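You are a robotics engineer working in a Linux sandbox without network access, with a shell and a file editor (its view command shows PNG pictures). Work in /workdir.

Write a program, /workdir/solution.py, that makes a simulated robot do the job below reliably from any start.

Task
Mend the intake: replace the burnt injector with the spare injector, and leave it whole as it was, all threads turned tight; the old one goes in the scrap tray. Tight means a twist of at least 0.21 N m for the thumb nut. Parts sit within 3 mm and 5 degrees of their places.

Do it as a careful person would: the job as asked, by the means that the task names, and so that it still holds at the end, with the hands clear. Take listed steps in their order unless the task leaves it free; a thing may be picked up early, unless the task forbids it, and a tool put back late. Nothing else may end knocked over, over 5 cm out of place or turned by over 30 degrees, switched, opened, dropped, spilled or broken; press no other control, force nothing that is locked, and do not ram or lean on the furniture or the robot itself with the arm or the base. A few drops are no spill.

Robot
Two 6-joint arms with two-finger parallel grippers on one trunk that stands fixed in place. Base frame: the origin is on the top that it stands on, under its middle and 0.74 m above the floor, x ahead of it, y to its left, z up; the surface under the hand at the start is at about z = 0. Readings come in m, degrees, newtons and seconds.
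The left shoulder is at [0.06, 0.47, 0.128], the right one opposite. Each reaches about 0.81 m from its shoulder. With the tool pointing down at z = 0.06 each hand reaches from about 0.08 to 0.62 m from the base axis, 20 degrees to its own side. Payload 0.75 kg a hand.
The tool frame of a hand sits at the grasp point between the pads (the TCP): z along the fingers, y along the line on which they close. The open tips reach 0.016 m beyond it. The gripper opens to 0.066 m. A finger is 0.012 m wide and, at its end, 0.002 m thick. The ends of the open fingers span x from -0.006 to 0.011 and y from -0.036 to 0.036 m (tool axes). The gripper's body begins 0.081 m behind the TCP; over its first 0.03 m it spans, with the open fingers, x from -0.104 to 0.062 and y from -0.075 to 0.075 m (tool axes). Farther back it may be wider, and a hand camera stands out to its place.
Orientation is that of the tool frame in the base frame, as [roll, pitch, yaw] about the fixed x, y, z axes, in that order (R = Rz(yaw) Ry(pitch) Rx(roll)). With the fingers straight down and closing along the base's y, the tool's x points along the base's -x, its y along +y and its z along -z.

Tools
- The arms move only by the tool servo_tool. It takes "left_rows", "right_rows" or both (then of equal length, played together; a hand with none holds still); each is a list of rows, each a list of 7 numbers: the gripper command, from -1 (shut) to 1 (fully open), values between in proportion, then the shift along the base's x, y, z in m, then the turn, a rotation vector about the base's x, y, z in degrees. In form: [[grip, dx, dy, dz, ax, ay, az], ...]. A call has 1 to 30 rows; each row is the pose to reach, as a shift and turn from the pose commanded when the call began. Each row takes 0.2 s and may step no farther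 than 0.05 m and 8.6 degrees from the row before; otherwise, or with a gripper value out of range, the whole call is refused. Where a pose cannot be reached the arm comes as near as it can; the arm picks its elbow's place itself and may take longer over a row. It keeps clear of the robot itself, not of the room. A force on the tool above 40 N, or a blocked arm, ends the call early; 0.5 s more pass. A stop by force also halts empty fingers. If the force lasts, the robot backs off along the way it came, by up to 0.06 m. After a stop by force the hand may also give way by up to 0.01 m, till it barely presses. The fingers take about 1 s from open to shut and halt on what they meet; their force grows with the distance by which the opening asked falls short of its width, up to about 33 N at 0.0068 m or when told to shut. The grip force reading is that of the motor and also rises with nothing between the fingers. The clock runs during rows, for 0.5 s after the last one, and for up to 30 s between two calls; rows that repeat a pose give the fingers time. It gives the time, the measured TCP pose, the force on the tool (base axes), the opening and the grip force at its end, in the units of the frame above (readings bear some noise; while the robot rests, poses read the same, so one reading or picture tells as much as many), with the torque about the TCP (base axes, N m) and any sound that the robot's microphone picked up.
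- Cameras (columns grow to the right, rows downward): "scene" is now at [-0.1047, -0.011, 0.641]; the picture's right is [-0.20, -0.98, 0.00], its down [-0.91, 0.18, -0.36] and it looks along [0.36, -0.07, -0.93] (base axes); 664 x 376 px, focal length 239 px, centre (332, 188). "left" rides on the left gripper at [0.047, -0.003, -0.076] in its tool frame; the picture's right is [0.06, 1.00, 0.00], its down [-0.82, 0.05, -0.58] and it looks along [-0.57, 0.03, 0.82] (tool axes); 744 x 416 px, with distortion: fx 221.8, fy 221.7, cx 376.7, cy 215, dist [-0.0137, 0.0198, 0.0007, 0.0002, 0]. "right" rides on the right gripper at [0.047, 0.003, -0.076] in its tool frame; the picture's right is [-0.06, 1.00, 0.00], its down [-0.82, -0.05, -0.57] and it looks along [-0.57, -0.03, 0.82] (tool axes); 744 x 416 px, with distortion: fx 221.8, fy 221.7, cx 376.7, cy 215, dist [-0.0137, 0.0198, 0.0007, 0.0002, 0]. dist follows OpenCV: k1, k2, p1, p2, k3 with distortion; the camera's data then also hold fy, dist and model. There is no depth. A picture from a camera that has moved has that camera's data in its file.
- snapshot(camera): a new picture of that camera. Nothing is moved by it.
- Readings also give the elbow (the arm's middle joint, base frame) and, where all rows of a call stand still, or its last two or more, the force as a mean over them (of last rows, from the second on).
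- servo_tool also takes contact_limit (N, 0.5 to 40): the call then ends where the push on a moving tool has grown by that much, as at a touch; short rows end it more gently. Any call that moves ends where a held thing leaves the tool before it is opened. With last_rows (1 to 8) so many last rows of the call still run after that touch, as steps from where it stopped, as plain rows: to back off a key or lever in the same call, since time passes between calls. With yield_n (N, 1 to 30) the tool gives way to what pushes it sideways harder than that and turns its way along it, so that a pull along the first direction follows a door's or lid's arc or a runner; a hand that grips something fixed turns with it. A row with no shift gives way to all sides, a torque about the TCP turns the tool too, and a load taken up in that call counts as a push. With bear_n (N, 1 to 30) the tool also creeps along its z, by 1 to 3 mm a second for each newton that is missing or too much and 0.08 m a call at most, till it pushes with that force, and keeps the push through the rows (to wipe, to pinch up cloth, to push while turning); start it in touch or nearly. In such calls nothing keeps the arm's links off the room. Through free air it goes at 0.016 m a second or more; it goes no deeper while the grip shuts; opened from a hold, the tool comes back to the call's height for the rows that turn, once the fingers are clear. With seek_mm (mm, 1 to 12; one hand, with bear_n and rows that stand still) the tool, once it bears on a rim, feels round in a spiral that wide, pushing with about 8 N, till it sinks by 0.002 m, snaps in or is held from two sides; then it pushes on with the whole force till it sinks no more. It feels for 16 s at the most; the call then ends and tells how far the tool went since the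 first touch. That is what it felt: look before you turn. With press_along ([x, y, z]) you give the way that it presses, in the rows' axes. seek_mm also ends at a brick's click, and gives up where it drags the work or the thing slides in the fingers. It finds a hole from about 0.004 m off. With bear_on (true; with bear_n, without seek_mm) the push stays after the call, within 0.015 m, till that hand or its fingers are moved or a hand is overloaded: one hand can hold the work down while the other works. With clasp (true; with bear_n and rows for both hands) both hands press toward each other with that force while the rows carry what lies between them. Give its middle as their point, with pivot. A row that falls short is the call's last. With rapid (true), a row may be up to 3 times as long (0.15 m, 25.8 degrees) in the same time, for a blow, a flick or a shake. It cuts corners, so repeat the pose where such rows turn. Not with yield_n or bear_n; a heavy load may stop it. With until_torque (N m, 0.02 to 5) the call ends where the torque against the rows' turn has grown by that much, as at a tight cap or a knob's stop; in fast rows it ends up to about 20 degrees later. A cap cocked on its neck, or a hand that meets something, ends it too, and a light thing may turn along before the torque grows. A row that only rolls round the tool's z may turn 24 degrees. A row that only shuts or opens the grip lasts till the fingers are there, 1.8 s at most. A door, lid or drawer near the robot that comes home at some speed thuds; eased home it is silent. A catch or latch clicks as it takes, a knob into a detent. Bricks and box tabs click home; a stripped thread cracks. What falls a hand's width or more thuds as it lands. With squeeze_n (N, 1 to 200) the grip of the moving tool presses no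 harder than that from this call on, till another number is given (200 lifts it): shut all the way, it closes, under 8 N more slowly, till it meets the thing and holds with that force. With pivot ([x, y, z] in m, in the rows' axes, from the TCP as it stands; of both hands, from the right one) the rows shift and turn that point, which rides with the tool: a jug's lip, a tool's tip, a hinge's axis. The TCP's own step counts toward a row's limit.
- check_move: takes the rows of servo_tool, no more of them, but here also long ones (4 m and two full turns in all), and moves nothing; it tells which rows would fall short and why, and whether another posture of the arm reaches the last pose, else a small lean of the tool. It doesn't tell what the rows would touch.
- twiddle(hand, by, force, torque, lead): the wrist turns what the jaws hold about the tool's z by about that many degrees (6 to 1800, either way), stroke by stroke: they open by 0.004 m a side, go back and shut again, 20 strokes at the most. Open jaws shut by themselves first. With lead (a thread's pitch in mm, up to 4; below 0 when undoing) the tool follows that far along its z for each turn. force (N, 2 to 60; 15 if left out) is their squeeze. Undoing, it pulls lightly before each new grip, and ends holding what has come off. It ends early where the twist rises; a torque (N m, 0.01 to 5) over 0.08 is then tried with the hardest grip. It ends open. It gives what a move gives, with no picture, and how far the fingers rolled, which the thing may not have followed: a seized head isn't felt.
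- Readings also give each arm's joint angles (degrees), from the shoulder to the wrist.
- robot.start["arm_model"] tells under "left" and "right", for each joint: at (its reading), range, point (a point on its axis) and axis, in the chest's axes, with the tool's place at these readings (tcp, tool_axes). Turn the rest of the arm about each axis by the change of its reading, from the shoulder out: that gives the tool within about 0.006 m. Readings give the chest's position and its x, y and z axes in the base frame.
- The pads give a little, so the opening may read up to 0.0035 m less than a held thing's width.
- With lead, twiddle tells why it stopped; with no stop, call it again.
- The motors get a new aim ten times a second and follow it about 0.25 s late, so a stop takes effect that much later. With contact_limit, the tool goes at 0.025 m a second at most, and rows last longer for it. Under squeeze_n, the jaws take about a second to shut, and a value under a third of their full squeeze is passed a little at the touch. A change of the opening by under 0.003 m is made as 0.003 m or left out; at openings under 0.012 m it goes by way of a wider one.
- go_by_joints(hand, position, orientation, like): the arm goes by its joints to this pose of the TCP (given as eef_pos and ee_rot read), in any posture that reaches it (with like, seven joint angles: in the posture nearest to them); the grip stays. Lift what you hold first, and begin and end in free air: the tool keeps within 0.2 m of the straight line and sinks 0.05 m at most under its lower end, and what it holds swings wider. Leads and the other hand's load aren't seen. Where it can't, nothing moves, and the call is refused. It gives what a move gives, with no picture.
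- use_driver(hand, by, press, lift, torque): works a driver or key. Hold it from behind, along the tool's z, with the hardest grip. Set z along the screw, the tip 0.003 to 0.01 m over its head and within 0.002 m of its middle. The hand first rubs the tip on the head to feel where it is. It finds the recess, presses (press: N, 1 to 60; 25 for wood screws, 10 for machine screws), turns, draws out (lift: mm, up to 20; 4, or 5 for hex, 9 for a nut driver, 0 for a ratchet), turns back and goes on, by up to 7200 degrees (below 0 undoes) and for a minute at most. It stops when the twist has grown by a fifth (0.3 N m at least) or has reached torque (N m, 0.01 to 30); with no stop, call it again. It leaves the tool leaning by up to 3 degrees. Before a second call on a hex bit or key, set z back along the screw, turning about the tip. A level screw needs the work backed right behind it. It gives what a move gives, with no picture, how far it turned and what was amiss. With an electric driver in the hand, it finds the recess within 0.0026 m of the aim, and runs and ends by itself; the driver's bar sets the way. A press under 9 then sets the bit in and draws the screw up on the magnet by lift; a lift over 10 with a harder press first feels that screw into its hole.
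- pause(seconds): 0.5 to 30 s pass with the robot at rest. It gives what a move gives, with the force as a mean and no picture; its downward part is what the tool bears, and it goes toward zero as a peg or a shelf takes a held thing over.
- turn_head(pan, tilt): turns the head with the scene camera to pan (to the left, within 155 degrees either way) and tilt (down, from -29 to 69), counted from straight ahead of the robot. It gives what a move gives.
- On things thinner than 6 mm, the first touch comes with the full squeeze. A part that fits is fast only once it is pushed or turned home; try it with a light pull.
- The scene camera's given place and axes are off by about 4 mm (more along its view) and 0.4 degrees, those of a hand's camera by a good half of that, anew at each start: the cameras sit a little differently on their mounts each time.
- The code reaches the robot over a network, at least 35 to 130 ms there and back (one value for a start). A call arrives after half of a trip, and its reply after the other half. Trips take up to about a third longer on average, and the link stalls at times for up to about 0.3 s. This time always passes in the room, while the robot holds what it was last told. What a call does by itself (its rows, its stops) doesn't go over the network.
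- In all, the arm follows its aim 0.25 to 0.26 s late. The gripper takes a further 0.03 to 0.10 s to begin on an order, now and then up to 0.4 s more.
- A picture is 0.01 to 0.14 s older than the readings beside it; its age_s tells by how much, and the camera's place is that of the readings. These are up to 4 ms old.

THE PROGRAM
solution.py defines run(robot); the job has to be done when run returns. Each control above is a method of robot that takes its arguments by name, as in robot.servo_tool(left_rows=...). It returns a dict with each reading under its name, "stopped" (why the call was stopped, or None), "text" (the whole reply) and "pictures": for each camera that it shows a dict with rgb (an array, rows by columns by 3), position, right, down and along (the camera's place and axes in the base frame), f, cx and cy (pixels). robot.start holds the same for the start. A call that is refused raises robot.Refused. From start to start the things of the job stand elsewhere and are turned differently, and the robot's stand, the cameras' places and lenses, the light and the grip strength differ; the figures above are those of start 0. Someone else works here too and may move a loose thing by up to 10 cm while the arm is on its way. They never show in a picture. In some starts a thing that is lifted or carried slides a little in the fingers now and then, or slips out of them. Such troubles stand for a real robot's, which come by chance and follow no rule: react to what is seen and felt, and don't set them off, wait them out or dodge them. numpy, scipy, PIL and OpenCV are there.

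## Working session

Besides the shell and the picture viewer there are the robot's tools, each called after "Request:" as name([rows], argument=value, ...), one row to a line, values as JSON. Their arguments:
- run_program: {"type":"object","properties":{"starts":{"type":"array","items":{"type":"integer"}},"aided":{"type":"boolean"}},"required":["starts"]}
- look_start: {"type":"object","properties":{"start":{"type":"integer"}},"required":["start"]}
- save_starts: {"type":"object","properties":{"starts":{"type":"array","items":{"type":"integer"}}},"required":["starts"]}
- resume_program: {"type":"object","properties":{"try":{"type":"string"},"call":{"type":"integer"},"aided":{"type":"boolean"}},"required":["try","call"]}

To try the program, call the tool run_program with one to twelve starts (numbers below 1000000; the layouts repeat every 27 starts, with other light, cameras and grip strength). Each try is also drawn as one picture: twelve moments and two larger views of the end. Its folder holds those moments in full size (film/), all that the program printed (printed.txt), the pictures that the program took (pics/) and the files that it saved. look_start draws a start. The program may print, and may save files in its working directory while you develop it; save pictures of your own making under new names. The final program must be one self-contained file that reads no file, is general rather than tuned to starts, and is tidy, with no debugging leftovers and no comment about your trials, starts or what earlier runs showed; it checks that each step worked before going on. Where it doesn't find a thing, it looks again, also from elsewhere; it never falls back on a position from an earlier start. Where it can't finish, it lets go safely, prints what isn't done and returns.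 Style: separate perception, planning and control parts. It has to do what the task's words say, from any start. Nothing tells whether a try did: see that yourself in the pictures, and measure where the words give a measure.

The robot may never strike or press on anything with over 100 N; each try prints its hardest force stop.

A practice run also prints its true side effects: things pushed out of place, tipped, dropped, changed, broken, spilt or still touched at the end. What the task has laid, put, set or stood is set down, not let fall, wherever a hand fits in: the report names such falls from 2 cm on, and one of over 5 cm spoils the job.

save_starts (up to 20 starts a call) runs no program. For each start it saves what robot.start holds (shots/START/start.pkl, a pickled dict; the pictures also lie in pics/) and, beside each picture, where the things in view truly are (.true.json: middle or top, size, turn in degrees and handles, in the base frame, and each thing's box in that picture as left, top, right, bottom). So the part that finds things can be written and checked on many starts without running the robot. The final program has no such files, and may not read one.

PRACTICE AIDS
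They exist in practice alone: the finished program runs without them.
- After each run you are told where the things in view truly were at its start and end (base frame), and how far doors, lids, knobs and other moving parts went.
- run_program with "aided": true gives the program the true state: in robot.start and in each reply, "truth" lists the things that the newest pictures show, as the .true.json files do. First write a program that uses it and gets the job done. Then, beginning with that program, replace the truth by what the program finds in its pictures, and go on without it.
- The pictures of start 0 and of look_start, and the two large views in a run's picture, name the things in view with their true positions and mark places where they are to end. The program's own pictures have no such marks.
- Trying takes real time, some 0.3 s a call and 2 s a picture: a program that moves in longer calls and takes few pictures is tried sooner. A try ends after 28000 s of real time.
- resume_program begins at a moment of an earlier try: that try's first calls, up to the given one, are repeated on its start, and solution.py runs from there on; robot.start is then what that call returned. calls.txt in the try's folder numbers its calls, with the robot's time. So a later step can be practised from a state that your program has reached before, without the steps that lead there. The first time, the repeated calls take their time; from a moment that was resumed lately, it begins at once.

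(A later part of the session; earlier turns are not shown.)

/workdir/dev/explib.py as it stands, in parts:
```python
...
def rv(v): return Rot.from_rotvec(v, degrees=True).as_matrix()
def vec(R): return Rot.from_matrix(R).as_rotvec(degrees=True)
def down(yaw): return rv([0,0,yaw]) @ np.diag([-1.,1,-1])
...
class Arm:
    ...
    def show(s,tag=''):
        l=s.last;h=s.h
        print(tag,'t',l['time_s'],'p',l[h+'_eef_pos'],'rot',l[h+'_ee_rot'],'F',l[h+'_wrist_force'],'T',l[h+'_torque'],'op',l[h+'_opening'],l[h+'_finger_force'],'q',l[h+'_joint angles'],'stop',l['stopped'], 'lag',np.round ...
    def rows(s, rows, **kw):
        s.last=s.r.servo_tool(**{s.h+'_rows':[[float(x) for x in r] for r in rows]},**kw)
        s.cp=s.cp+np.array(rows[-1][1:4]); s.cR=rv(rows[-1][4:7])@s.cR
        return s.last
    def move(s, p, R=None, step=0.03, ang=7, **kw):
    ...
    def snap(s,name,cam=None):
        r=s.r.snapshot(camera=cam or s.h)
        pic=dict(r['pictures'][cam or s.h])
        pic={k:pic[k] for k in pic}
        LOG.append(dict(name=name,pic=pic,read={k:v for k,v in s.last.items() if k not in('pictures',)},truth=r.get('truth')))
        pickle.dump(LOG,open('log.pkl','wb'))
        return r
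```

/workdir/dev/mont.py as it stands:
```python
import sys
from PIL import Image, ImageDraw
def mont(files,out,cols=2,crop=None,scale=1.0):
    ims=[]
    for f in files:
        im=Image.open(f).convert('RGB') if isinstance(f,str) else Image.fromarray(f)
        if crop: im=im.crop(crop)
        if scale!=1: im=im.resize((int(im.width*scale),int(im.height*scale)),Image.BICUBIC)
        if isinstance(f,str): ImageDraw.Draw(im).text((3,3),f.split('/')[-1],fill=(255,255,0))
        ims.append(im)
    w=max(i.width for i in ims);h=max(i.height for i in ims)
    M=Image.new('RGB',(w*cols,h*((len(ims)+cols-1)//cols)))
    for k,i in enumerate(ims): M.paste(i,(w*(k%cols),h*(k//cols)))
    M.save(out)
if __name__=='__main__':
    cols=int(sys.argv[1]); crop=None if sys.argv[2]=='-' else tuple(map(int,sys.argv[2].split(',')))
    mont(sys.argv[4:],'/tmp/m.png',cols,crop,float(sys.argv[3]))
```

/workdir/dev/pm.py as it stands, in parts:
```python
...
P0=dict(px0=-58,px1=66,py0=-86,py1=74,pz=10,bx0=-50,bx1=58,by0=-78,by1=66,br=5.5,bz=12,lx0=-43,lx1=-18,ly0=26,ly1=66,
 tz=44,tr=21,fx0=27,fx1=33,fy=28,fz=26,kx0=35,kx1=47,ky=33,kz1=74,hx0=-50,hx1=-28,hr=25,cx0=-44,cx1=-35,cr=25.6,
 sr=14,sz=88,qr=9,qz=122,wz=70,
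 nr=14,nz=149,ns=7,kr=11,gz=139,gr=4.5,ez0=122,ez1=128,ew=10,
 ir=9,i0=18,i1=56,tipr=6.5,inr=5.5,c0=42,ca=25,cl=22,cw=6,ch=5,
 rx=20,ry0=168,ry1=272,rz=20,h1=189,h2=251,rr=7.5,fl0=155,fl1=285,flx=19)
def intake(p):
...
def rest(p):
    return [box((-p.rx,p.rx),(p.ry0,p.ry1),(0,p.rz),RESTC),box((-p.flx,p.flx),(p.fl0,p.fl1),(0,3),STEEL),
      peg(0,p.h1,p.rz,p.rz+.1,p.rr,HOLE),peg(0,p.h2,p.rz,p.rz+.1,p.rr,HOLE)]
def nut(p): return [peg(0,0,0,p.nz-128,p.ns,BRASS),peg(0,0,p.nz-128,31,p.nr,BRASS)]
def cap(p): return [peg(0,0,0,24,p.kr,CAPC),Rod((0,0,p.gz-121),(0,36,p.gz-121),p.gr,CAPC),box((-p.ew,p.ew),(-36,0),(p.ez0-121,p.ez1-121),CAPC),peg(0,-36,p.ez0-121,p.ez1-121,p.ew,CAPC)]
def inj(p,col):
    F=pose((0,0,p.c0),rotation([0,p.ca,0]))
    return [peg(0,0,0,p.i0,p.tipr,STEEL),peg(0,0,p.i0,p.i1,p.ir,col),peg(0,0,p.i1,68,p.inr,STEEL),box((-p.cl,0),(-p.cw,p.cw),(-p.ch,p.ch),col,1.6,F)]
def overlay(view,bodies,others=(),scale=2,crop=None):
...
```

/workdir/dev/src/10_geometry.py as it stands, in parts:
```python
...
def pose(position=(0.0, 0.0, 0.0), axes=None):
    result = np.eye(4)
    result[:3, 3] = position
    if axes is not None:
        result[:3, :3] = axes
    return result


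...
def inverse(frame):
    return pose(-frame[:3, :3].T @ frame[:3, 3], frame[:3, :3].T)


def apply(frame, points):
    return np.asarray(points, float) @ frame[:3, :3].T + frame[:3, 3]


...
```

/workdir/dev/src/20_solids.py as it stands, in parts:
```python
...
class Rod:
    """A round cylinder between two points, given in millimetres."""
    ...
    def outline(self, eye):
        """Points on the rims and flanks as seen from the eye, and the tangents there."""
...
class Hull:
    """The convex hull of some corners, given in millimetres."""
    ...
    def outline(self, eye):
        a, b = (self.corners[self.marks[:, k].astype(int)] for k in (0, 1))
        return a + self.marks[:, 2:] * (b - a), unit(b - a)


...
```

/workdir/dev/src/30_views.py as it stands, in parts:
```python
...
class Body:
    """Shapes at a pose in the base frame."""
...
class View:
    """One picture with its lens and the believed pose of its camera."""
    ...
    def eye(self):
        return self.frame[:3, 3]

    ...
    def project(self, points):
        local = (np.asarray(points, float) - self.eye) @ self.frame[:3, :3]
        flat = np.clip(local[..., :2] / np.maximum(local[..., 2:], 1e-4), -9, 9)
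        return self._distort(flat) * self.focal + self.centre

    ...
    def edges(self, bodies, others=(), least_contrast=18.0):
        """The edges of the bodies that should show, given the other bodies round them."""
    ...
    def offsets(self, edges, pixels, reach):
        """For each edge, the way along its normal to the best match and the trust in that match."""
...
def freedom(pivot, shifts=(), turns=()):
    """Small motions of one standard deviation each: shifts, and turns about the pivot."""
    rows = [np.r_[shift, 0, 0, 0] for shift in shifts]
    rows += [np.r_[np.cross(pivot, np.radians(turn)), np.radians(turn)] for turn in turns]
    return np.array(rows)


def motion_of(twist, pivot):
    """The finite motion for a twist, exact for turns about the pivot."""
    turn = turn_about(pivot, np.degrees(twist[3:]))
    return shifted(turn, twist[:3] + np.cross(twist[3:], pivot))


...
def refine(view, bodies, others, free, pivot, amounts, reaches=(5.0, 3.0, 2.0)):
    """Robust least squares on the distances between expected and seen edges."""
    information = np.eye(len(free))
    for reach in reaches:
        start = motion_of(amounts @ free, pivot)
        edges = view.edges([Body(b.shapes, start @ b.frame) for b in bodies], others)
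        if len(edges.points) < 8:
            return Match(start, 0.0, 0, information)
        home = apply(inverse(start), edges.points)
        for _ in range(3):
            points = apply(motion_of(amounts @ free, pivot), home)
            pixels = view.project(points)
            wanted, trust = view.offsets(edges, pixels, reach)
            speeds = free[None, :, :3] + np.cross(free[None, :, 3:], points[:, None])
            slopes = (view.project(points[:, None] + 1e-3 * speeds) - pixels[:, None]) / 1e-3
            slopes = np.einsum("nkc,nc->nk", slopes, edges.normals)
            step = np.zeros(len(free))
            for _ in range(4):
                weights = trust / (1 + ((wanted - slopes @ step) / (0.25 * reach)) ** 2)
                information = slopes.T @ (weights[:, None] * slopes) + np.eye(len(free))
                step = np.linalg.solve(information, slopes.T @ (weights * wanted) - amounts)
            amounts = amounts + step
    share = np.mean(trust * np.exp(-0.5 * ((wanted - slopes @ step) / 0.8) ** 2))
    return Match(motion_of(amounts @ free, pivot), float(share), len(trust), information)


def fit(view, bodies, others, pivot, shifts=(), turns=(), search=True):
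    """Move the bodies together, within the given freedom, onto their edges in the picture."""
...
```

View /tmp/m.png

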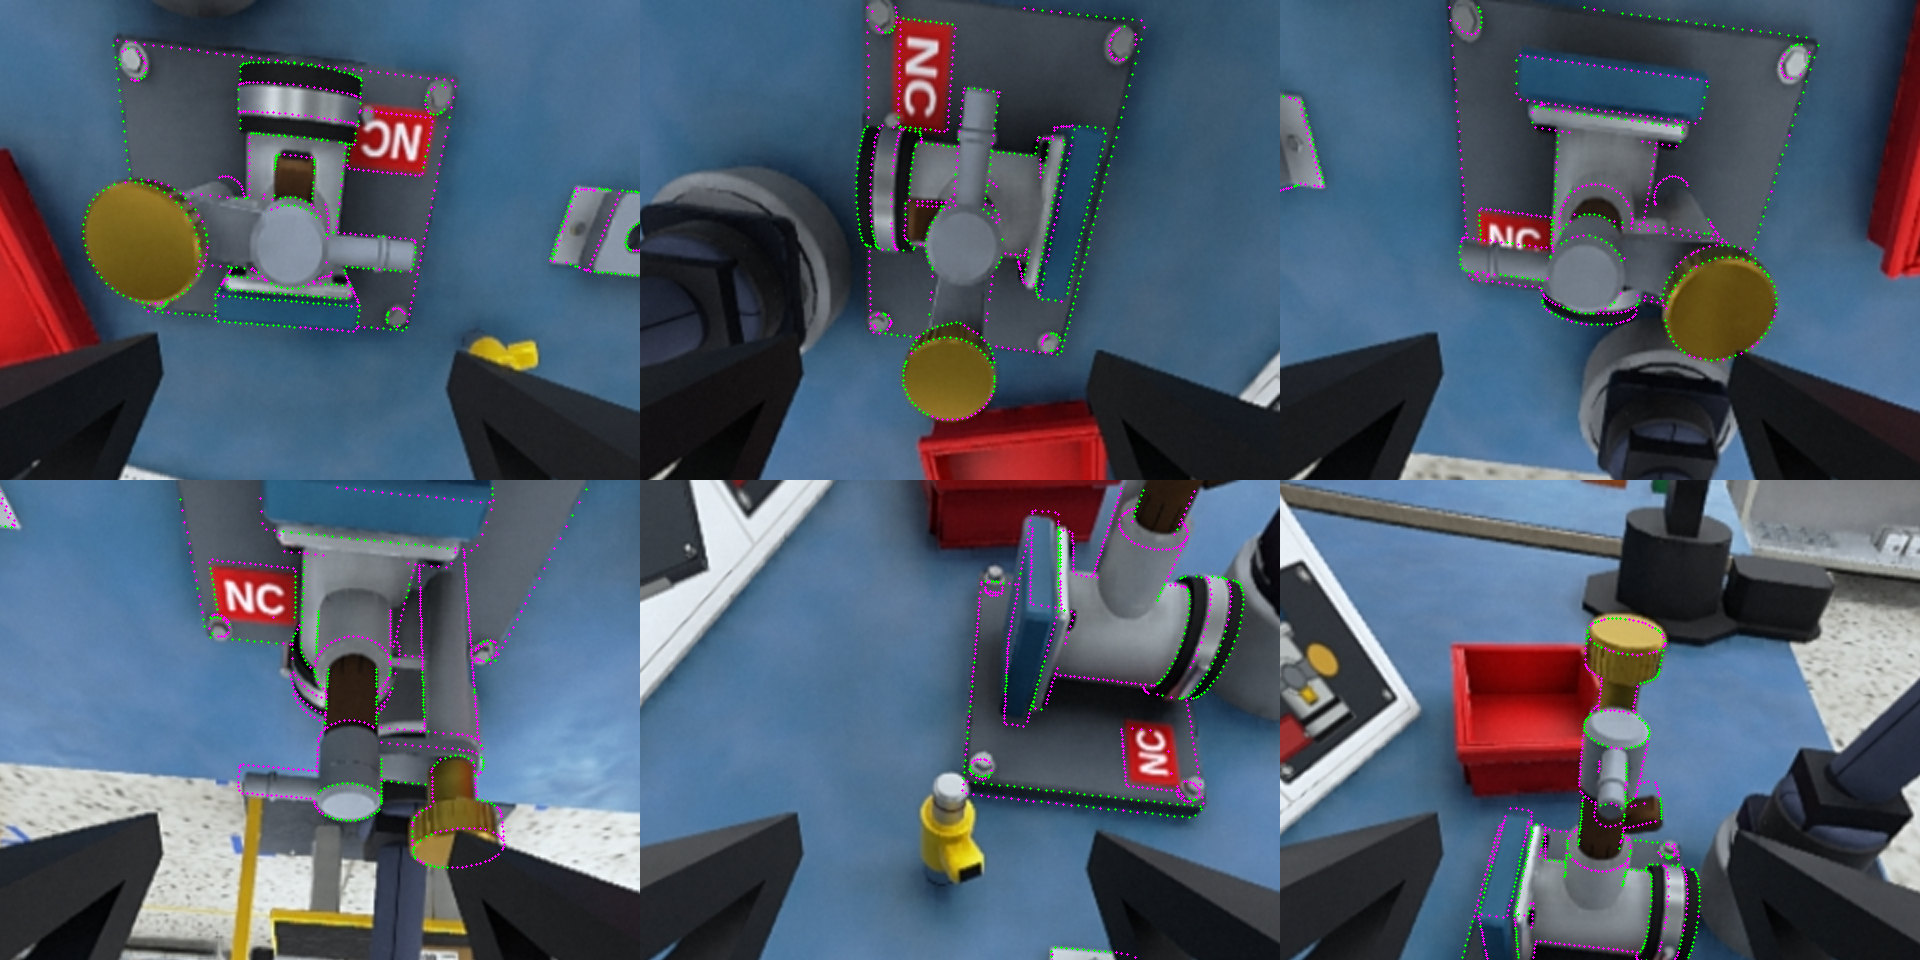

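```bash
cd /workdir/dev; cat > calib.py <<'EOF'
from pm import *
import pm, pickle
def points_of(bodies,view,src):
    out=np.zeros((len(src),3))
    for b,i in {(a,c) for a,c,_ in src}:
        m=(src[:,0]==b)&(src[:,1]==i)
        P,_=bodies[b].shapes[i].outline(apply(inverse(bodies[b].frame),view.eye))
        out[m]=apply(bodies[b].frame,P[src[m,2]])
    return out
def copy_counts(new,old):
    for b,c in zip(new,old):
        for s,t in zip(b.shapes,c.shapes):
            if isinstance(s,Rod): s.around,s.along=t.around,t.along
            else: s.marks=t.marks
def calibrate(views,build,P,names,iters=(4,3,3,2,2,1.5,1.5),others=lambda i:[],camsig=(.006,3),psig=3.):
    P=dict(P); P0=dict(P)
    for reach in iters:
        H=np.zeros((len(names),)*2); g=np.zeros(len(names)); blocks=[]; sh=[]
        cache={}
        for i,v in enumerate(views):
            B=build(NS(**P),i); e=v.edges(B,others(i)); px=v.project(e.points)
            w,t=v.offsets(e,px,reach); W=t/(1+(w/(.3*reach))**2); sh.append(np.mean(t*np.exp(-.5*(w/.8)**2)))
            J=np.zeros((len(px),len(names)))
            for k,n in enumerate(names):
                Q=dict(P);Q[n]+=.02; B2=build(NS(**Q),i); copy_counts(B2,B)
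                J[:,k]=np.sum((v.project(points_of(B2,v,e.source))-px)*e.normals,1)/.02
            fr=freedom(v.eye,np.eye(3)*camsig[0],np.eye(3)*camsig[1])
            sp=fr[None,:,:3]+np.cross(fr[None,:,3:],e.points[:,None])
            K=np.einsum('nkc,nc->nk',(v.project(e.points[:,None]+1e-3*sp)-px[:,None])/1e-3,e.normals)
            A=np.linalg.inv(K.T@(W[:,None]*K)+np.eye(6)); C=J.T@(W[:,None]*K); b=K.T@(W*w)
            H+=J.T@(W[:,None]*J)-C@A@C.T; g+=J.T@(W*w)-C@A@b; blocks.append((A,C,b,fr))
        H+=np.eye(len(names))/psig**2*10; g-=np.array([P[n]-P0[n] for n in names])/psig**2*10
        d=np.linalg.solve(H,g)
        for n,x in zip(names,d): P[n]+=x
        for v,(A,C,b,fr) in zip(views,blocks): v.frame=inverse(motion_of(A@(b-C.T@d)@fr,v.eye))@v.frame
        print(reach,np.round(np.mean(sh),3),np.round(sh,2))
    sd=np.sqrt(np.diag(np.linalg.inv(H)))
    print(', '.join('%s=%.1f'%(n,P[n])+('' if s<.3 else '?') for n,s in zip(names,sd)))
    return P
EOF
cat > e3.py <<'EOF'
def run(robot):
    a=Arm(robot,'left'); b=Arm(robot,'right')
    a.move([0.25,0.3,0.31],down(0)); a.move([0.3,0.4,0.08],down(0))
    b.move([0.25,-0.36,0.2],down(0)); b.move([0.3,-0.36,0.08],down(0))
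    for h in (a,b):
        for g in (1,.5,0,-.3,-.6,-1):
            h.grip=g; h.rows([[g,0,0,0,0,0,0]]); h.show(str(g)); h.snap(h.h+str(g))
        h.grip=1
    a.move([0.3,0.4,0.25],down(0)); b.move([0.3,-0.36,0.25],down(0))
    a.move([0.2,0.25,0.25],down(0))
    b.move([0.18,-0.1,0.25],down(0))
    for yaw,p in [(0,[0.15,0.03,0.19]),(45,[0.14,0.05,0.185]),(90,[0.12,0.04,0.19]),(90,[0.12,-0.03,0.17]),(135,[0.14,0.0,0.19]),(170,[0.15,0.0,0.19]),(170,[0.18,0.0,0.16])]:
        b.move(p,down(yaw)); b.show(str(yaw)); b.snap('v%d'%yaw)
    b.move([0.22,-0.05,0.25],down(90))
    b.move([0.22,-0.05,0.25],rv([60,0,0])@down(90))
    a.grip=0
    a.move([0.22,0.07,0.3],down(0)); b.snap('other')
    a.move([0.22,0.07,0.3],down(-90)); b.snap('other')
    for yaw in (0,45,90,135,180,-45,-135):
      for p in ([0.1,0.06,0.25],[0.03,0.1,0.25]):
        r=robot.check_move(left_rows=[[1,*(np.array(p)-a.cp),*vec(down(yaw)@a.cR.T)]]); print(yaw,p,r['text'])
    print(r)
EOF
cat explib.py e3.py > ../solution.py
cat > t2.py <<'EOF'
from calib import *
from mont import mont
L=pickle.load(open('../runs/003_start4/log.pkl','rb')); L2=pickle.load(open('../runs/004_start4/log.pkl','rb'))
F=pose((.12,.05,0))
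def build(p,i): return [Body(intake(p),F),Body(rest(p),F),Body(nut(p),F@pose((0,-.036,.128))),Body(cap(p),F@pose((0,0,.121))),Body(inj(p,BROWN),F@pose((0,0,.066)))]
views=[]
for l in L[1:9]+[L[10]]+L2[2:5]+L2[7:13]:
    v=View(l['pic'])
    m=fit(v,build(NS(**P0),0),[],v.eye,np.eye(3)*.006,np.eye(3)*3)
    v.frame=inverse(m.motion)@v.frame; views.append(v)
P=calibrate(views,build,P0,[n for n in P0 if n not in ('nr','wz','i0','tipr','inr')])
pickle.dump(P,open('P1.pkl','wb'))
B=build(NS(**P),0)
mont([overlay(views[i],B,[],2,(220,0,540,240)) for i in (1,3,8,11,13,15)],'/tmp/m.png',3)
EOF
time python3 t2.py
```

```text
4 0.455 [0.61 0.57 0.47 0.5  0.43 0.43 0.48 0.45 0.38 0.46 0.37 0.34 0.48 0.42
 0.49 0.39 0.49 0.44]
3 0.587 [0.73 0.71 0.61 0.64 0.55 0.57 0.61 0.6  0.51 0.6  0.47 0.4  0.65 0.57
 0.62 0.49 0.63 0.6 ]
3 0.633 [0.77 0.75 0.66 0.69 0.59 0.62 0.65 0.66 0.56 0.66 0.53 0.41 0.69 0.62
 0.65 0.55 0.68 0.65]
2 0.652 [0.79 0.77 0.68 0.71 0.62 0.64 0.67 0.68 0.58 0.68 0.55 0.43 0.7  0.63
 0.67 0.58 0.69 0.67]
2 0.658 [0.79 0.77 0.68 0.71 0.62 0.66 0.67 0.68 0.59 0.68 0.57 0.42 0.7  0.64
 0.68 0.6  0.7  0.68]
1.5 0.661 [0.79 0.77 0.69 0.7  0.62 0.66 0.67 0.69 0.59 0.68 0.57 0.43 0.71 0.65
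 0.69 0.6  0.7  0.68]
1.5 0.659 [0.79 0.77 0.69 0.71 0.62 0.66 0.68 0.68 0.58 0.68 0.57 0.43 0.71 0.63
 0.69 0.59 0.7  0.68]
px0=-60.0, px1=65.3, py0=-85.2, py1=74.9, pz=12.3, bx0=-51.3, bx1=56.4, by0=-76.6, by1=66.3, br=6.4, bz=12.3?, lx0=-45.3, lx1=-19.1, ly0=26.0, ly1=66.3, tz=41.7, tr=22.1, fx0=28.3, fx1=33.4, fy=29.3, fz=25.5, kx0=35.7, kx1=48.2, ky=33.3, kz1=72.0, hx0=-50.1, hx1=-28.1, hr=25.4, cx0=-43.3, cx1=-33.9, cr=26.1, sr=14.5, sz=89.0, qr=8.2, qz=122.0?, nz=148.7, ns=7.7, kr=11.0, gz=140.5, gr=4.0, ez0=121.9, ez1=128.1, ew=9.8, ir=9.7, i1=56.0?, c0=39.4?, ca=24.2?, cl=22.3, cw=6.2, ch=7.0, rx=20.0, ry0=170.4, ry1=271.4, rz=19.7, h1=190.8, h2=250.8, rr=8.4, fl0=154.8, fl1=287.1, flx=19.7
real	1m1.419s
user	1m13.596s
sys	0m0.563s
```

Request:
run_program(starts=[31], aided=true)

```text
start 31: the program ran to its end; ended at 53 s after 66 calls; force stops 0; side effects: none; picture: runs/006_start31/film.png
truly, at the start (base frame, m): spare injector middle [0.188, 0.178, 0.034], turned -153.0 degrees; fuel cap middle [0.12, 0.045, 0.133], turned -90.0 degrees; thumb nut middle [0.12, 0.014, 0.143], turned -90.0 degrees; burnt injector middle [0.113, 0.05, 0.1], turned -90.0 degrees; intake scrap top [0.179, -0.149, 0.004], turned -74.0 degrees; injector change leaflet middle [0.43, 0.01, 0.133], turned -106.0 degrees
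truly, at the end (base frame, m): spare injector middle [0.188, 0.178, 0.034], turned -153.0 degrees; fuel cap middle [0.12, 0.045, 0.133], turned -90.0 degrees; thumb nut middle [0.12, 0.014, 0.143], turned -90.0 degrees; burnt injector middle [0.113, 0.05, 0.1], turned -90.0 degrees; intake scrap top [0.179, -0.149, 0.004], turned -74.0 degrees; scrap tray middle [0.179, -0.149, 0.023], turned -74.0 degrees; injector change leaflet middle [0.43, 0.01, 0.133], turned -106.0 degrees
 None lag [-3.  -0.2 -7.8] [-0.8  0.2  0.1]
135 t 37.8 p [0.1369, -0.0021, 0.1846] rot [179.2, 0.1, -45.2] F [-1.1, -7.8, -3.6] T [0.05, -0.04, -0.11] op 0.0659 0.0 q [80.5, 24.0, 0.0, 64.8, 0.5, 91.8, -54.3] stop None lag [-3.1 -2.1 -5.4] [-0.5  0.6 -0.2]
170 t 39.6 p [0.1468, -0.0031, 0.1859] rot [178.7, 0.8, -10.0] F [-1.2, -7.9, -2.6] T [-0.01, -0.02, -0.06] op 0.0659 0.0 q [79.1, 24.8, 0.0, 63.3, 0.7, 93.2, -90.8] stop None lag [-3.2 -3.1 -4.1] [-1.1  1.   0. ]
170 t 40.7 p [0.1775, -0.0004, 0.1584] rot [179.4, 0.8, -10.0] F [-0.8, 1.4, 1.8] T [-0.04, 0.01, -0.1] op 0.0659 0.0 q [75.6, 26.3, 0.0, 66.0, 0.8, 88.3, -94.4] stop None lag [-2.5 -0.4 -1.6] [-0.5  0.9  0. ]
0 [0.1, 0.06, 0.25] every row is in reach
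0 [0.03, 0.1, 0.25] every row is in reach
45 [0.1, 0.06, 0.25] every row is in reach
45 [0.03, 0.1, 0.25] every row is in reach
90 [0.1, 0.06, 0.25] every row is in reach
90 [0.03, 0.1, 0.25] left hand would fall short: row 1 (row 1: joint 6 at its end (1 is at the shoulder); short by 0.01 m and 8.0 degrees; another posture of the arm reaches the last pose)
135 [0.1, 0.06, 0.25] every row is in reach
135 [0.03, 0.1, 0.25] every row is in reach
180 [0.1, 0.06, 0.25] every row is in reach
180 [0.03, 0.1, 0.25] every row is in reach
-45 [0.1, 0.06, 0.25] every row is in reach
-45 [0.03, 0.1, 0.25] every row is in reach
-135 [0.1, 0.06, 0.25] every row is in reach
-135 [0.03, 0.1, 0.25] every row is in reach
{'stopped': None, 'text': 'every row is in reach', 'every row is in reach': '', 'truth': [{'name': 'spare injector', 'centre': [0.188, 0.178, 0.034], 'size': [0.02, 0.034, 0.068], 'yaw': -153.0, 'tilt': 0, 'foot_top_z': [0.0, 0.068]}, {'name': 'fuel cap', 'centre': [0.12, 0.045, 0.133], 'size': [0.082, 0.022, 0.024], 'yaw': -90.0, 'tilt': 0, 'foot_top_z': [0.121, 0.145]}, {'name': 'thumb nut', 'centre': [0.12, 0.014, 0.143], 'size': [0.028, 0.028, 0.031], 'yaw': -90.0, 'tilt': 0, 'foot_top_z': [0.128, 0.159]}, {'name': 'burnt injector', 'centre': [0.113, 0.05, 0.1], 'size': [0.02, 0.034, 0.068], 'yaw': -90.0, 'tilt': 0, 'foot_top_z': [0.066, 0.134]}, {'name': 'intake scrap', 'top': [0.179, -0.149, 0.004], 'size': [0.126, 0.096], 'yaw': -74.0}, {'name': 'scrap tray', 'centre': [0.179, -0.149, 0.023], 'size': [0.15, 0.12, 0.045], 'yaw': -74.0, 'tilt': 0, 'foot_top_z': [0.0, 0.045]}, {'name': 'injector change leaflet', 'centre': [0.43, 0.01, 0.133], 'size': [0.42, 0.193, 0.265], 'yaw': -106.0, 'tilt': 0, 'foot_top_z': [0.0, 0.265]}], 'pictures': {}}
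```

View /tmp/m.png

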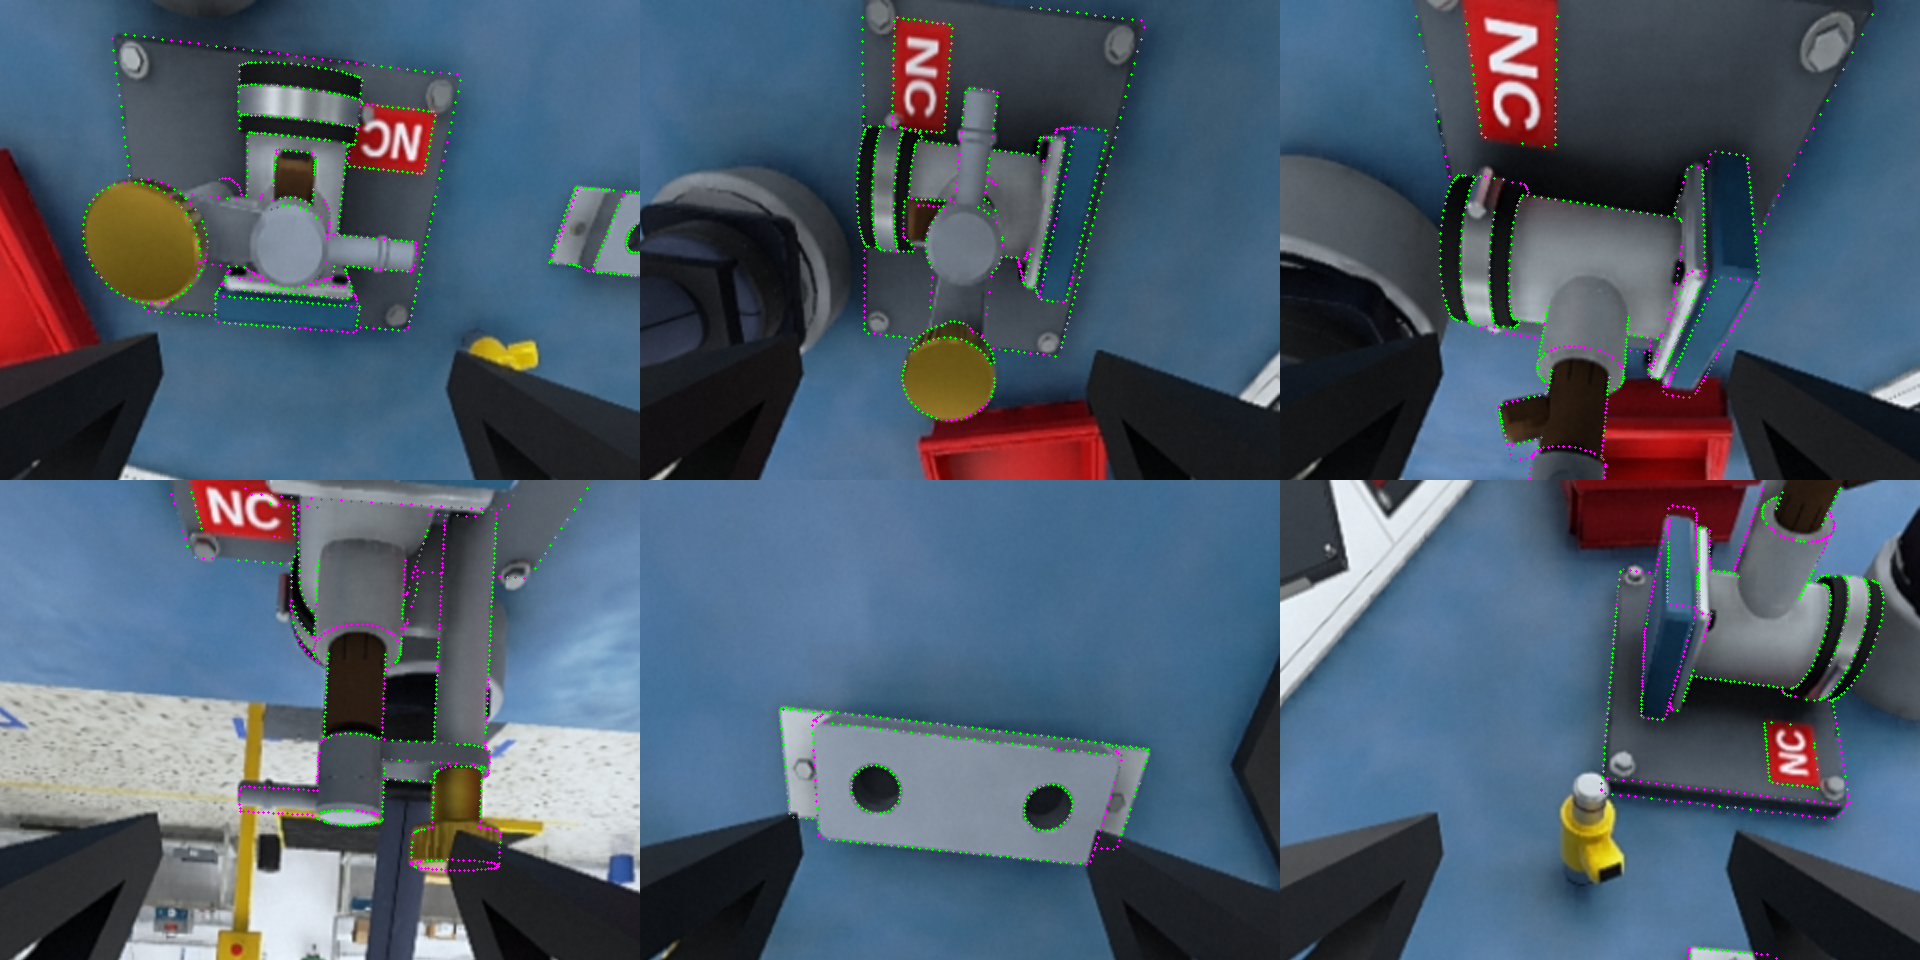

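```bash
cd /workdir/runs/006_start31; head -12 printed.txt | cut -c1-200; python3 -c "
import sys,pickle,numpy as np; sys.path.insert(0,'/workdir/dev')
from mont import mont
L=pickle.load(open('log.pkl','rb'))
print([l['name'] for l in L])
g=lambda a:(255*(a/255.)**.55).astype(np.uint8)
mont([g(L[i]['pic']['rgb']) for i in (0,3,5,9,19,20)],'/tmp/m.png',2,None,1.3)
"
```

```text
1 t 8.1 p [0.2988, 0.4007, 0.0859] rot [-179.3, 0.4, -179.9] F [-0.9, -0.9, 1.0] T [0.05, 0.05, 0.05] op 0.0659 0.1 q [15.7, -13.9, 0.0, 133.4, 0.7, 60.0, 15.4] stop None lag [-1.2  0.7  5.9] [-0.7 -0
0.5 t 9.1 p [0.2988, 0.401, 0.0851] rot [-179.3, 0.4, 180.0] F [1.9, -0.1, 2.2] T [-0.02, 0.07, 0.02] op 0.05 0.1 q [15.7, -13.8, 0.0, 133.5, 0.6, 59.8, 15.4] stop None lag [-1.2  1.   5.1] [-0.7 -0.4
0 t 10.8 p [0.2986, 0.4011, 0.0849] rot [-179.4, 0.4, 180.0] F [-0.1, 0.5, 1.0] T [-0.06, 0.06, -0.01] op 0.033 0.0 q [15.7, -13.8, 0.0, 133.6, 0.6, 59.8, 15.4] stop None lag [-1.4  1.1  4.9] [-0.6 -0
-0.3 t 11.8 p [0.2986, 0.4013, 0.0848] rot [-179.4, 0.4, 180.0] F [0.7, -0.1, 0.7] T [-0.03, 0.06, -0.01] op 0.023 0.1 q [15.7, -13.8, 0.0, 133.6, 0.5, 59.8, 15.4] stop None lag [-1.4  1.3  4.8] [-0.6
-0.6 t 13.0 p [0.2986, 0.401, 0.0847] rot [-179.2, 0.4, 179.9] F [0.2, -1.5, 0.7] T [0.05, 0.04, 0.05] op 0.013 0.1 q [15.6, -13.8, 0.0, 133.6, 0.8, 59.7, 15.1] stop None lag [-1.4  1.   4.7] [-0.8 -0
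-1 t 14.1 p [0.2986, 0.4012, 0.0846] rot [-179.2, 0.4, 179.9] F [-0.4, 0.3, 1.2] T [-0.03, 0.05, 0.0] op 0.0 25.8 q [15.6, -13.8, 0.0, 133.6, 0.8, 59.7, 15.1] stop None lag [-1.4  1.2  4.6] [-0.8 -0.4
1 t 14.9 p [0.297, -0.3603, 0.0822] rot [-179.8, 0.3, 179.8] F [-0.3, 1.2, 1.0] T [-0.02, 0.04, -0.11] op 0.0659 0.0 q [25.1, -10.9, 0.0, 131.3, -0.4, 59.4, 25.4] stop None lag [-3.  -0.3  2.2] [-0.2 
0.5 t 16.0 p [0.2971, -0.3606, 0.0822] rot [-179.6, 0.4, 179.9] F [0.8, 0.2, 1.1] T [0.01, 0.04, -0.04] op 0.05 0.0 q [25.1, -10.9, 0.0, 131.3, -0.5, 59.4, 25.4] stop None lag [-2.9 -0.6  2.2] [-0.4 -
0 t 17.2 p [0.2974, -0.3602, 0.082] rot [-179.8, 0.5, -180.0] F [0.9, 1.3, 1.1] T [-0.06, 0.06, -0.04] op 0.033 0.0 q [25.1, -10.9, 0.0, 131.3, -0.4, 59.3, 25.2] stop None lag [-2.6 -0.2  2. ] [-0.2 -
-0.3 t 18.3 p [0.2974, -0.3608, 0.0819] rot [-179.6, 0.5, -179.9] F [0.0, 0.6, 1.6] T [0.06, 0.0, -0.03] op 0.023 0.1 q [25.1, -10.9, 0.0, 131.4, -0.6, 59.3, 25.2] stop None lag [-2.6 -0.8  1.9] [-0.4
-0.6 t 19.4 p [0.2977, -0.3605, 0.0819] rot [-179.8, 0.6, -179.8] F [0.9, 1.2, 2.2] T [-0.02, 0.03, -0.03] op 0.013 0.0 q [25.0, -10.9, 0.0, 131.4, -0.5, 59.1, 25.1] stop None lag [-2.3 -0.5  1.9] [-0
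-1 t 20.4 p [0.2977, -0.361, 0.0818] rot [-179.6, 0.6, -179.7] F [1.9, 0.5, 1.2] T [0.05, 0.0, 0.02] op 0.0 25.8 q [25.1, -10.9, 0.0, 131.4, -0.7, 59.1, 25.1] stop None lag [-2.3 -1.   1.8] [-0.4 -0.6
['left1', 'left0.5', 'left0', 'left-0.3', 'left-0.6', 'left-1', 'right1', 'right0.5', 'right0', 'right-0.3', 'right-0.6', 'right-1', 'v0', 'v45', 'v90', 'v90', 'v135', 'v170', 'v170', 'other', 'other']
```

View /tmp/m.png

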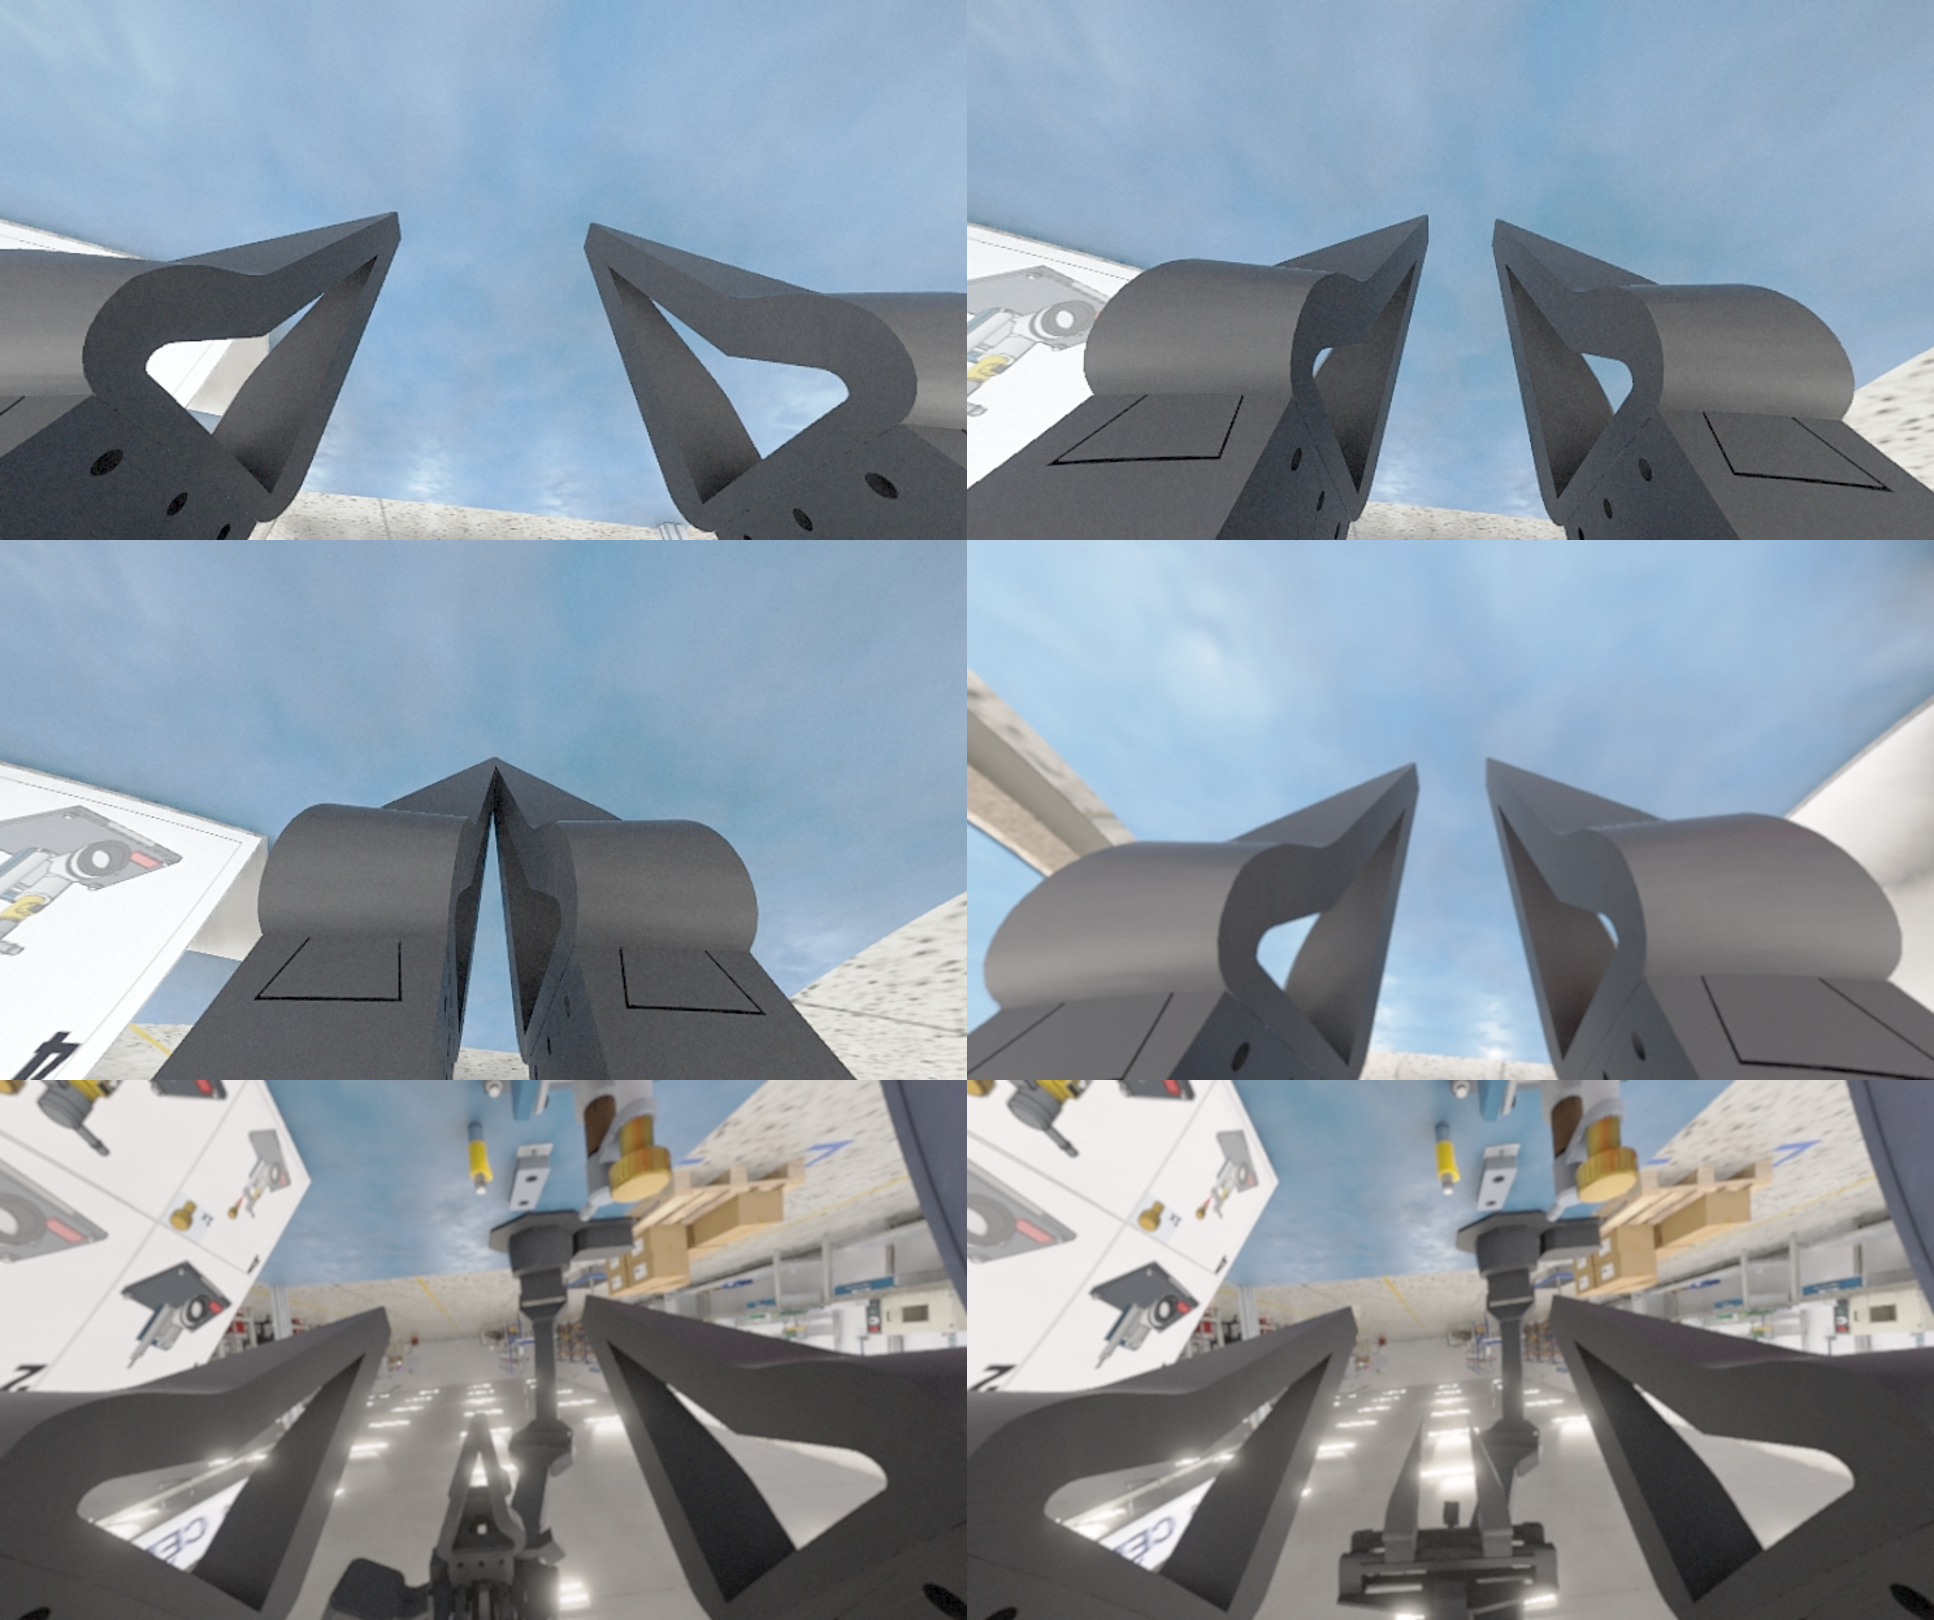

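```bash
cd /workdir/dev; cat >> pm.py <<'EOF'
FP0=dict(t0=-2,t1=8.6,zt=16.5,ty=2,ti=0,b0=-18,b1=22,bi=4,bo=24,ux=25,uz=-48,ur=10,u0=4,u1=24)
def finger(p,s):
    c=[(x,s*y,p.zt) for x in (p.t0,p.t1) for y in (p.ti,p.ty)]+[(x,s*y,-60) for x in (p.b0,p.b1) for y in (p.bi,p.bo)]
    return [Hull(c,FING,1.2),Rod((p.ux,s*p.u0,p.uz),(p.ux,s*p.u1,p.uz),p.ur,FING,.6)]
def fingers(p,op,T): return [Body(finger(p,s),T@pose((0,s*op/2,0))) for s in (-1,1)]
def toolpose(r,h): return pose(r[h+'_eef_pos'],Rotation.from_euler('xyz',r[h+'_ee_rot'],degrees=True).as_matrix())
EOF
cat > t3.py <<'EOF'
from calib import *
from mont import mont
import glob
L=pickle.load(open('../runs/006_start31/log.pkl','rb'))
items=[]
for l in L[:12]:
    h='left' if 'left' in l['name'] else 'right'
    items.append((View(l['pic']),toolpose(l['read'],h),l['read'][h+'_opening'],h))
for f in sorted(glob.glob('../shots/*/start.pkl'))[:14]:
    s=pickle.load(open(f,'rb'))
    for h in ('left','right'): items.append((View(s['pictures'][h]),toolpose(s,h),s[h+'_opening'],h))
for h in ('left','right'):
    a=np.array([inverse(T)@v.frame for v,T,o,hh in items if hh==h]); print(h,np.round(a.mean(0),5),a.std(0).max())
print({round(v.focal[0],1) for v,*_ in items},{tuple(v.centre) for v,*_ in items})
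views=[i[0] for i in items]; f0=[v.frame.copy() for v in views]
def build(p,i): return fingers(p,items[i][2],items[i][1])
P=FP0
def reset():
    for v,f in zip(views,f0): v.frame=f.copy()
P=calibrate(views,build,P,list(FP0),iters=(25,20,15,10,10,8,6,6),camsig=(.00001,.001),psig=6)
P=calibrate(views,build,P,list(FP0),iters=(10,6,4,3,2,2),camsig=(.0005,.05))
pickle.dump(P,open('FP.pkl','wb'))
d=np.array([np.r_[(inverse(it[1])@v.frame)[:3,3]-(inverse(it[1])@f)[:3,3]]*1000 for it,v,f in zip(items,views,f0)]); print(np.round(d[:12],1),d[12:].mean(0),d[12:].std(0))
mont([overlay(views[i],build(NS(**P),i),[],1) for i in (0,3,5,9)],'/tmp/m.png',2)
EOF
time python3 t3.py | grep -v '^ *0\.' | cut -c1-200
```

```text
left [[ 5.9580e-02 -8.1666e-01 -5.7403e-01  4.7310e-02]
 [ 9.9822e-01  4.8690e-02  3.4330e-02 -3.4200e-03]
 [-9.0000e-05 -5.7506e-01  8.1811e-01 -7.5850e-02]
 [ 0.0000e+00  0.0000e+00  0.0000e+00  1.0000e+00]] 0.0009764143928406485
right [[-5.9880e-02 -8.1683e-01 -5.7377e-01  4.6860e-02]
 [ 9.9820e-01 -4.8940e-02 -3.4510e-02  2.5400e-03]
 [ 1.1000e-04 -5.7480e-01  8.1829e-01 -7.5840e-02]
 [ 0.0000e+00  0.0000e+00  0.0000e+00  1.0000e+00]] 0.0009518153593500119
{np.float64(221.8)} {(np.float64(376.2), np.float64(214.5))}
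25 0.09 [0.14 0.27 0.2  0.12 0.1  0.1  0.09 0.05 0.04 0.03 0.04 0.03 0.01 0.08
20 0.103 [0.18 0.32 0.21 0.16 0.14 0.11 0.05 0.04 0.03 0.03 0.05 0.03 0.02 0.11
15 0.106 [0.2  0.34 0.23 0.17 0.16 0.14 0.01 0.03 0.03 0.03 0.03 0.02 0.02 0.13
10 0.117 [0.22 0.33 0.28 0.2  0.18 0.2  0.01 0.01 0.02 0.02 0.02 0.01 0.04 0.14
10 0.125 [0.24 0.33 0.33 0.23 0.2  0.22 0.01 0.01 0.02 0.01 0.01 0.01 0.03 0.15
8 0.133 [0.25 0.33 0.36 0.25 0.22 0.21 0.01 0.01 0.01 0.01 0.01 0.01 0.04 0.17
6 0.139 [0.27 0.33 0.38 0.28 0.23 0.21 0.02 0.01 0.01 0.01 0.01 0.01 0.04 0.18
6 0.142 [0.28 0.32 0.39 0.29 0.25 0.2  0.01 0.01 0.01 0.01 0.01 0.01 0.04 0.18
t0=-0.4, t1=9.0, zt=14.3, ty=3.2, ti=-0.4, b0=-24.5, b1=27.1, bi=6.5, bo=23.9, ux=23.8, uz=-48.1, ur=10.0, u0=4.4, u1=24.3
10 0.14 [0.28 0.32 0.4  0.31 0.26 0.2  0.01 0.01 0.01 0.01 0.   0.01 0.02 0.17
6 0.301 [0.45 0.41 0.46 0.42 0.35 0.16 0.36 0.35 0.22 0.29 0.19 0.13 0.16 0.24
4 0.386 [0.55 0.42 0.46 0.44 0.4  0.13 0.57 0.46 0.29 0.31 0.31 0.23 0.31 0.28
3 0.43 [0.58 0.44 0.46 0.43 0.4  0.12 0.64 0.52 0.32 0.32 0.31 0.22 0.41 0.36
2 0.457 [0.59 0.47 0.45 0.43 0.41 0.12 0.69 0.54 0.35 0.32 0.33 0.22 0.47 0.4
2 0.475 [0.58 0.49 0.44 0.43 0.42 0.13 0.7  0.59 0.37 0.34 0.35 0.22 0.51 0.44
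t0=-0.8, t1=9.0, zt=14.5, ty=2.0, ti=-0.1, b0=-27.0, b1=26.8, bi=7.1, bo=24.7, ux=23.6, uz=-47.9, ur=9.9, u0=5.4, u1=24.7
[[-0.  -0.4 -1.7]
 [-0.2 -0.1 -1. ]
 [-0.6 -0.1 -0.6]
 [-0.9 -0.1 -0.5]
 [-0.8 -0.1 -0.5]
 [ 0.1  0.1 -0.8]
 [ 0.4  2.1  2.5]
 [ 0.2  2.3  2. ]
 [ 0.4  1.9  0.2]
 [ 0.8  1.7  0. ]
 [ 0.7  1.5  0.2]
 [ 1.7  1.2  0.5]] [ 0.11977718  0.3830777  -0.5434873 ] [1.25646626 1.31257504 1.57979598]
real	0m23.574s
user	0m23.426s
sys	0m0.292s
```

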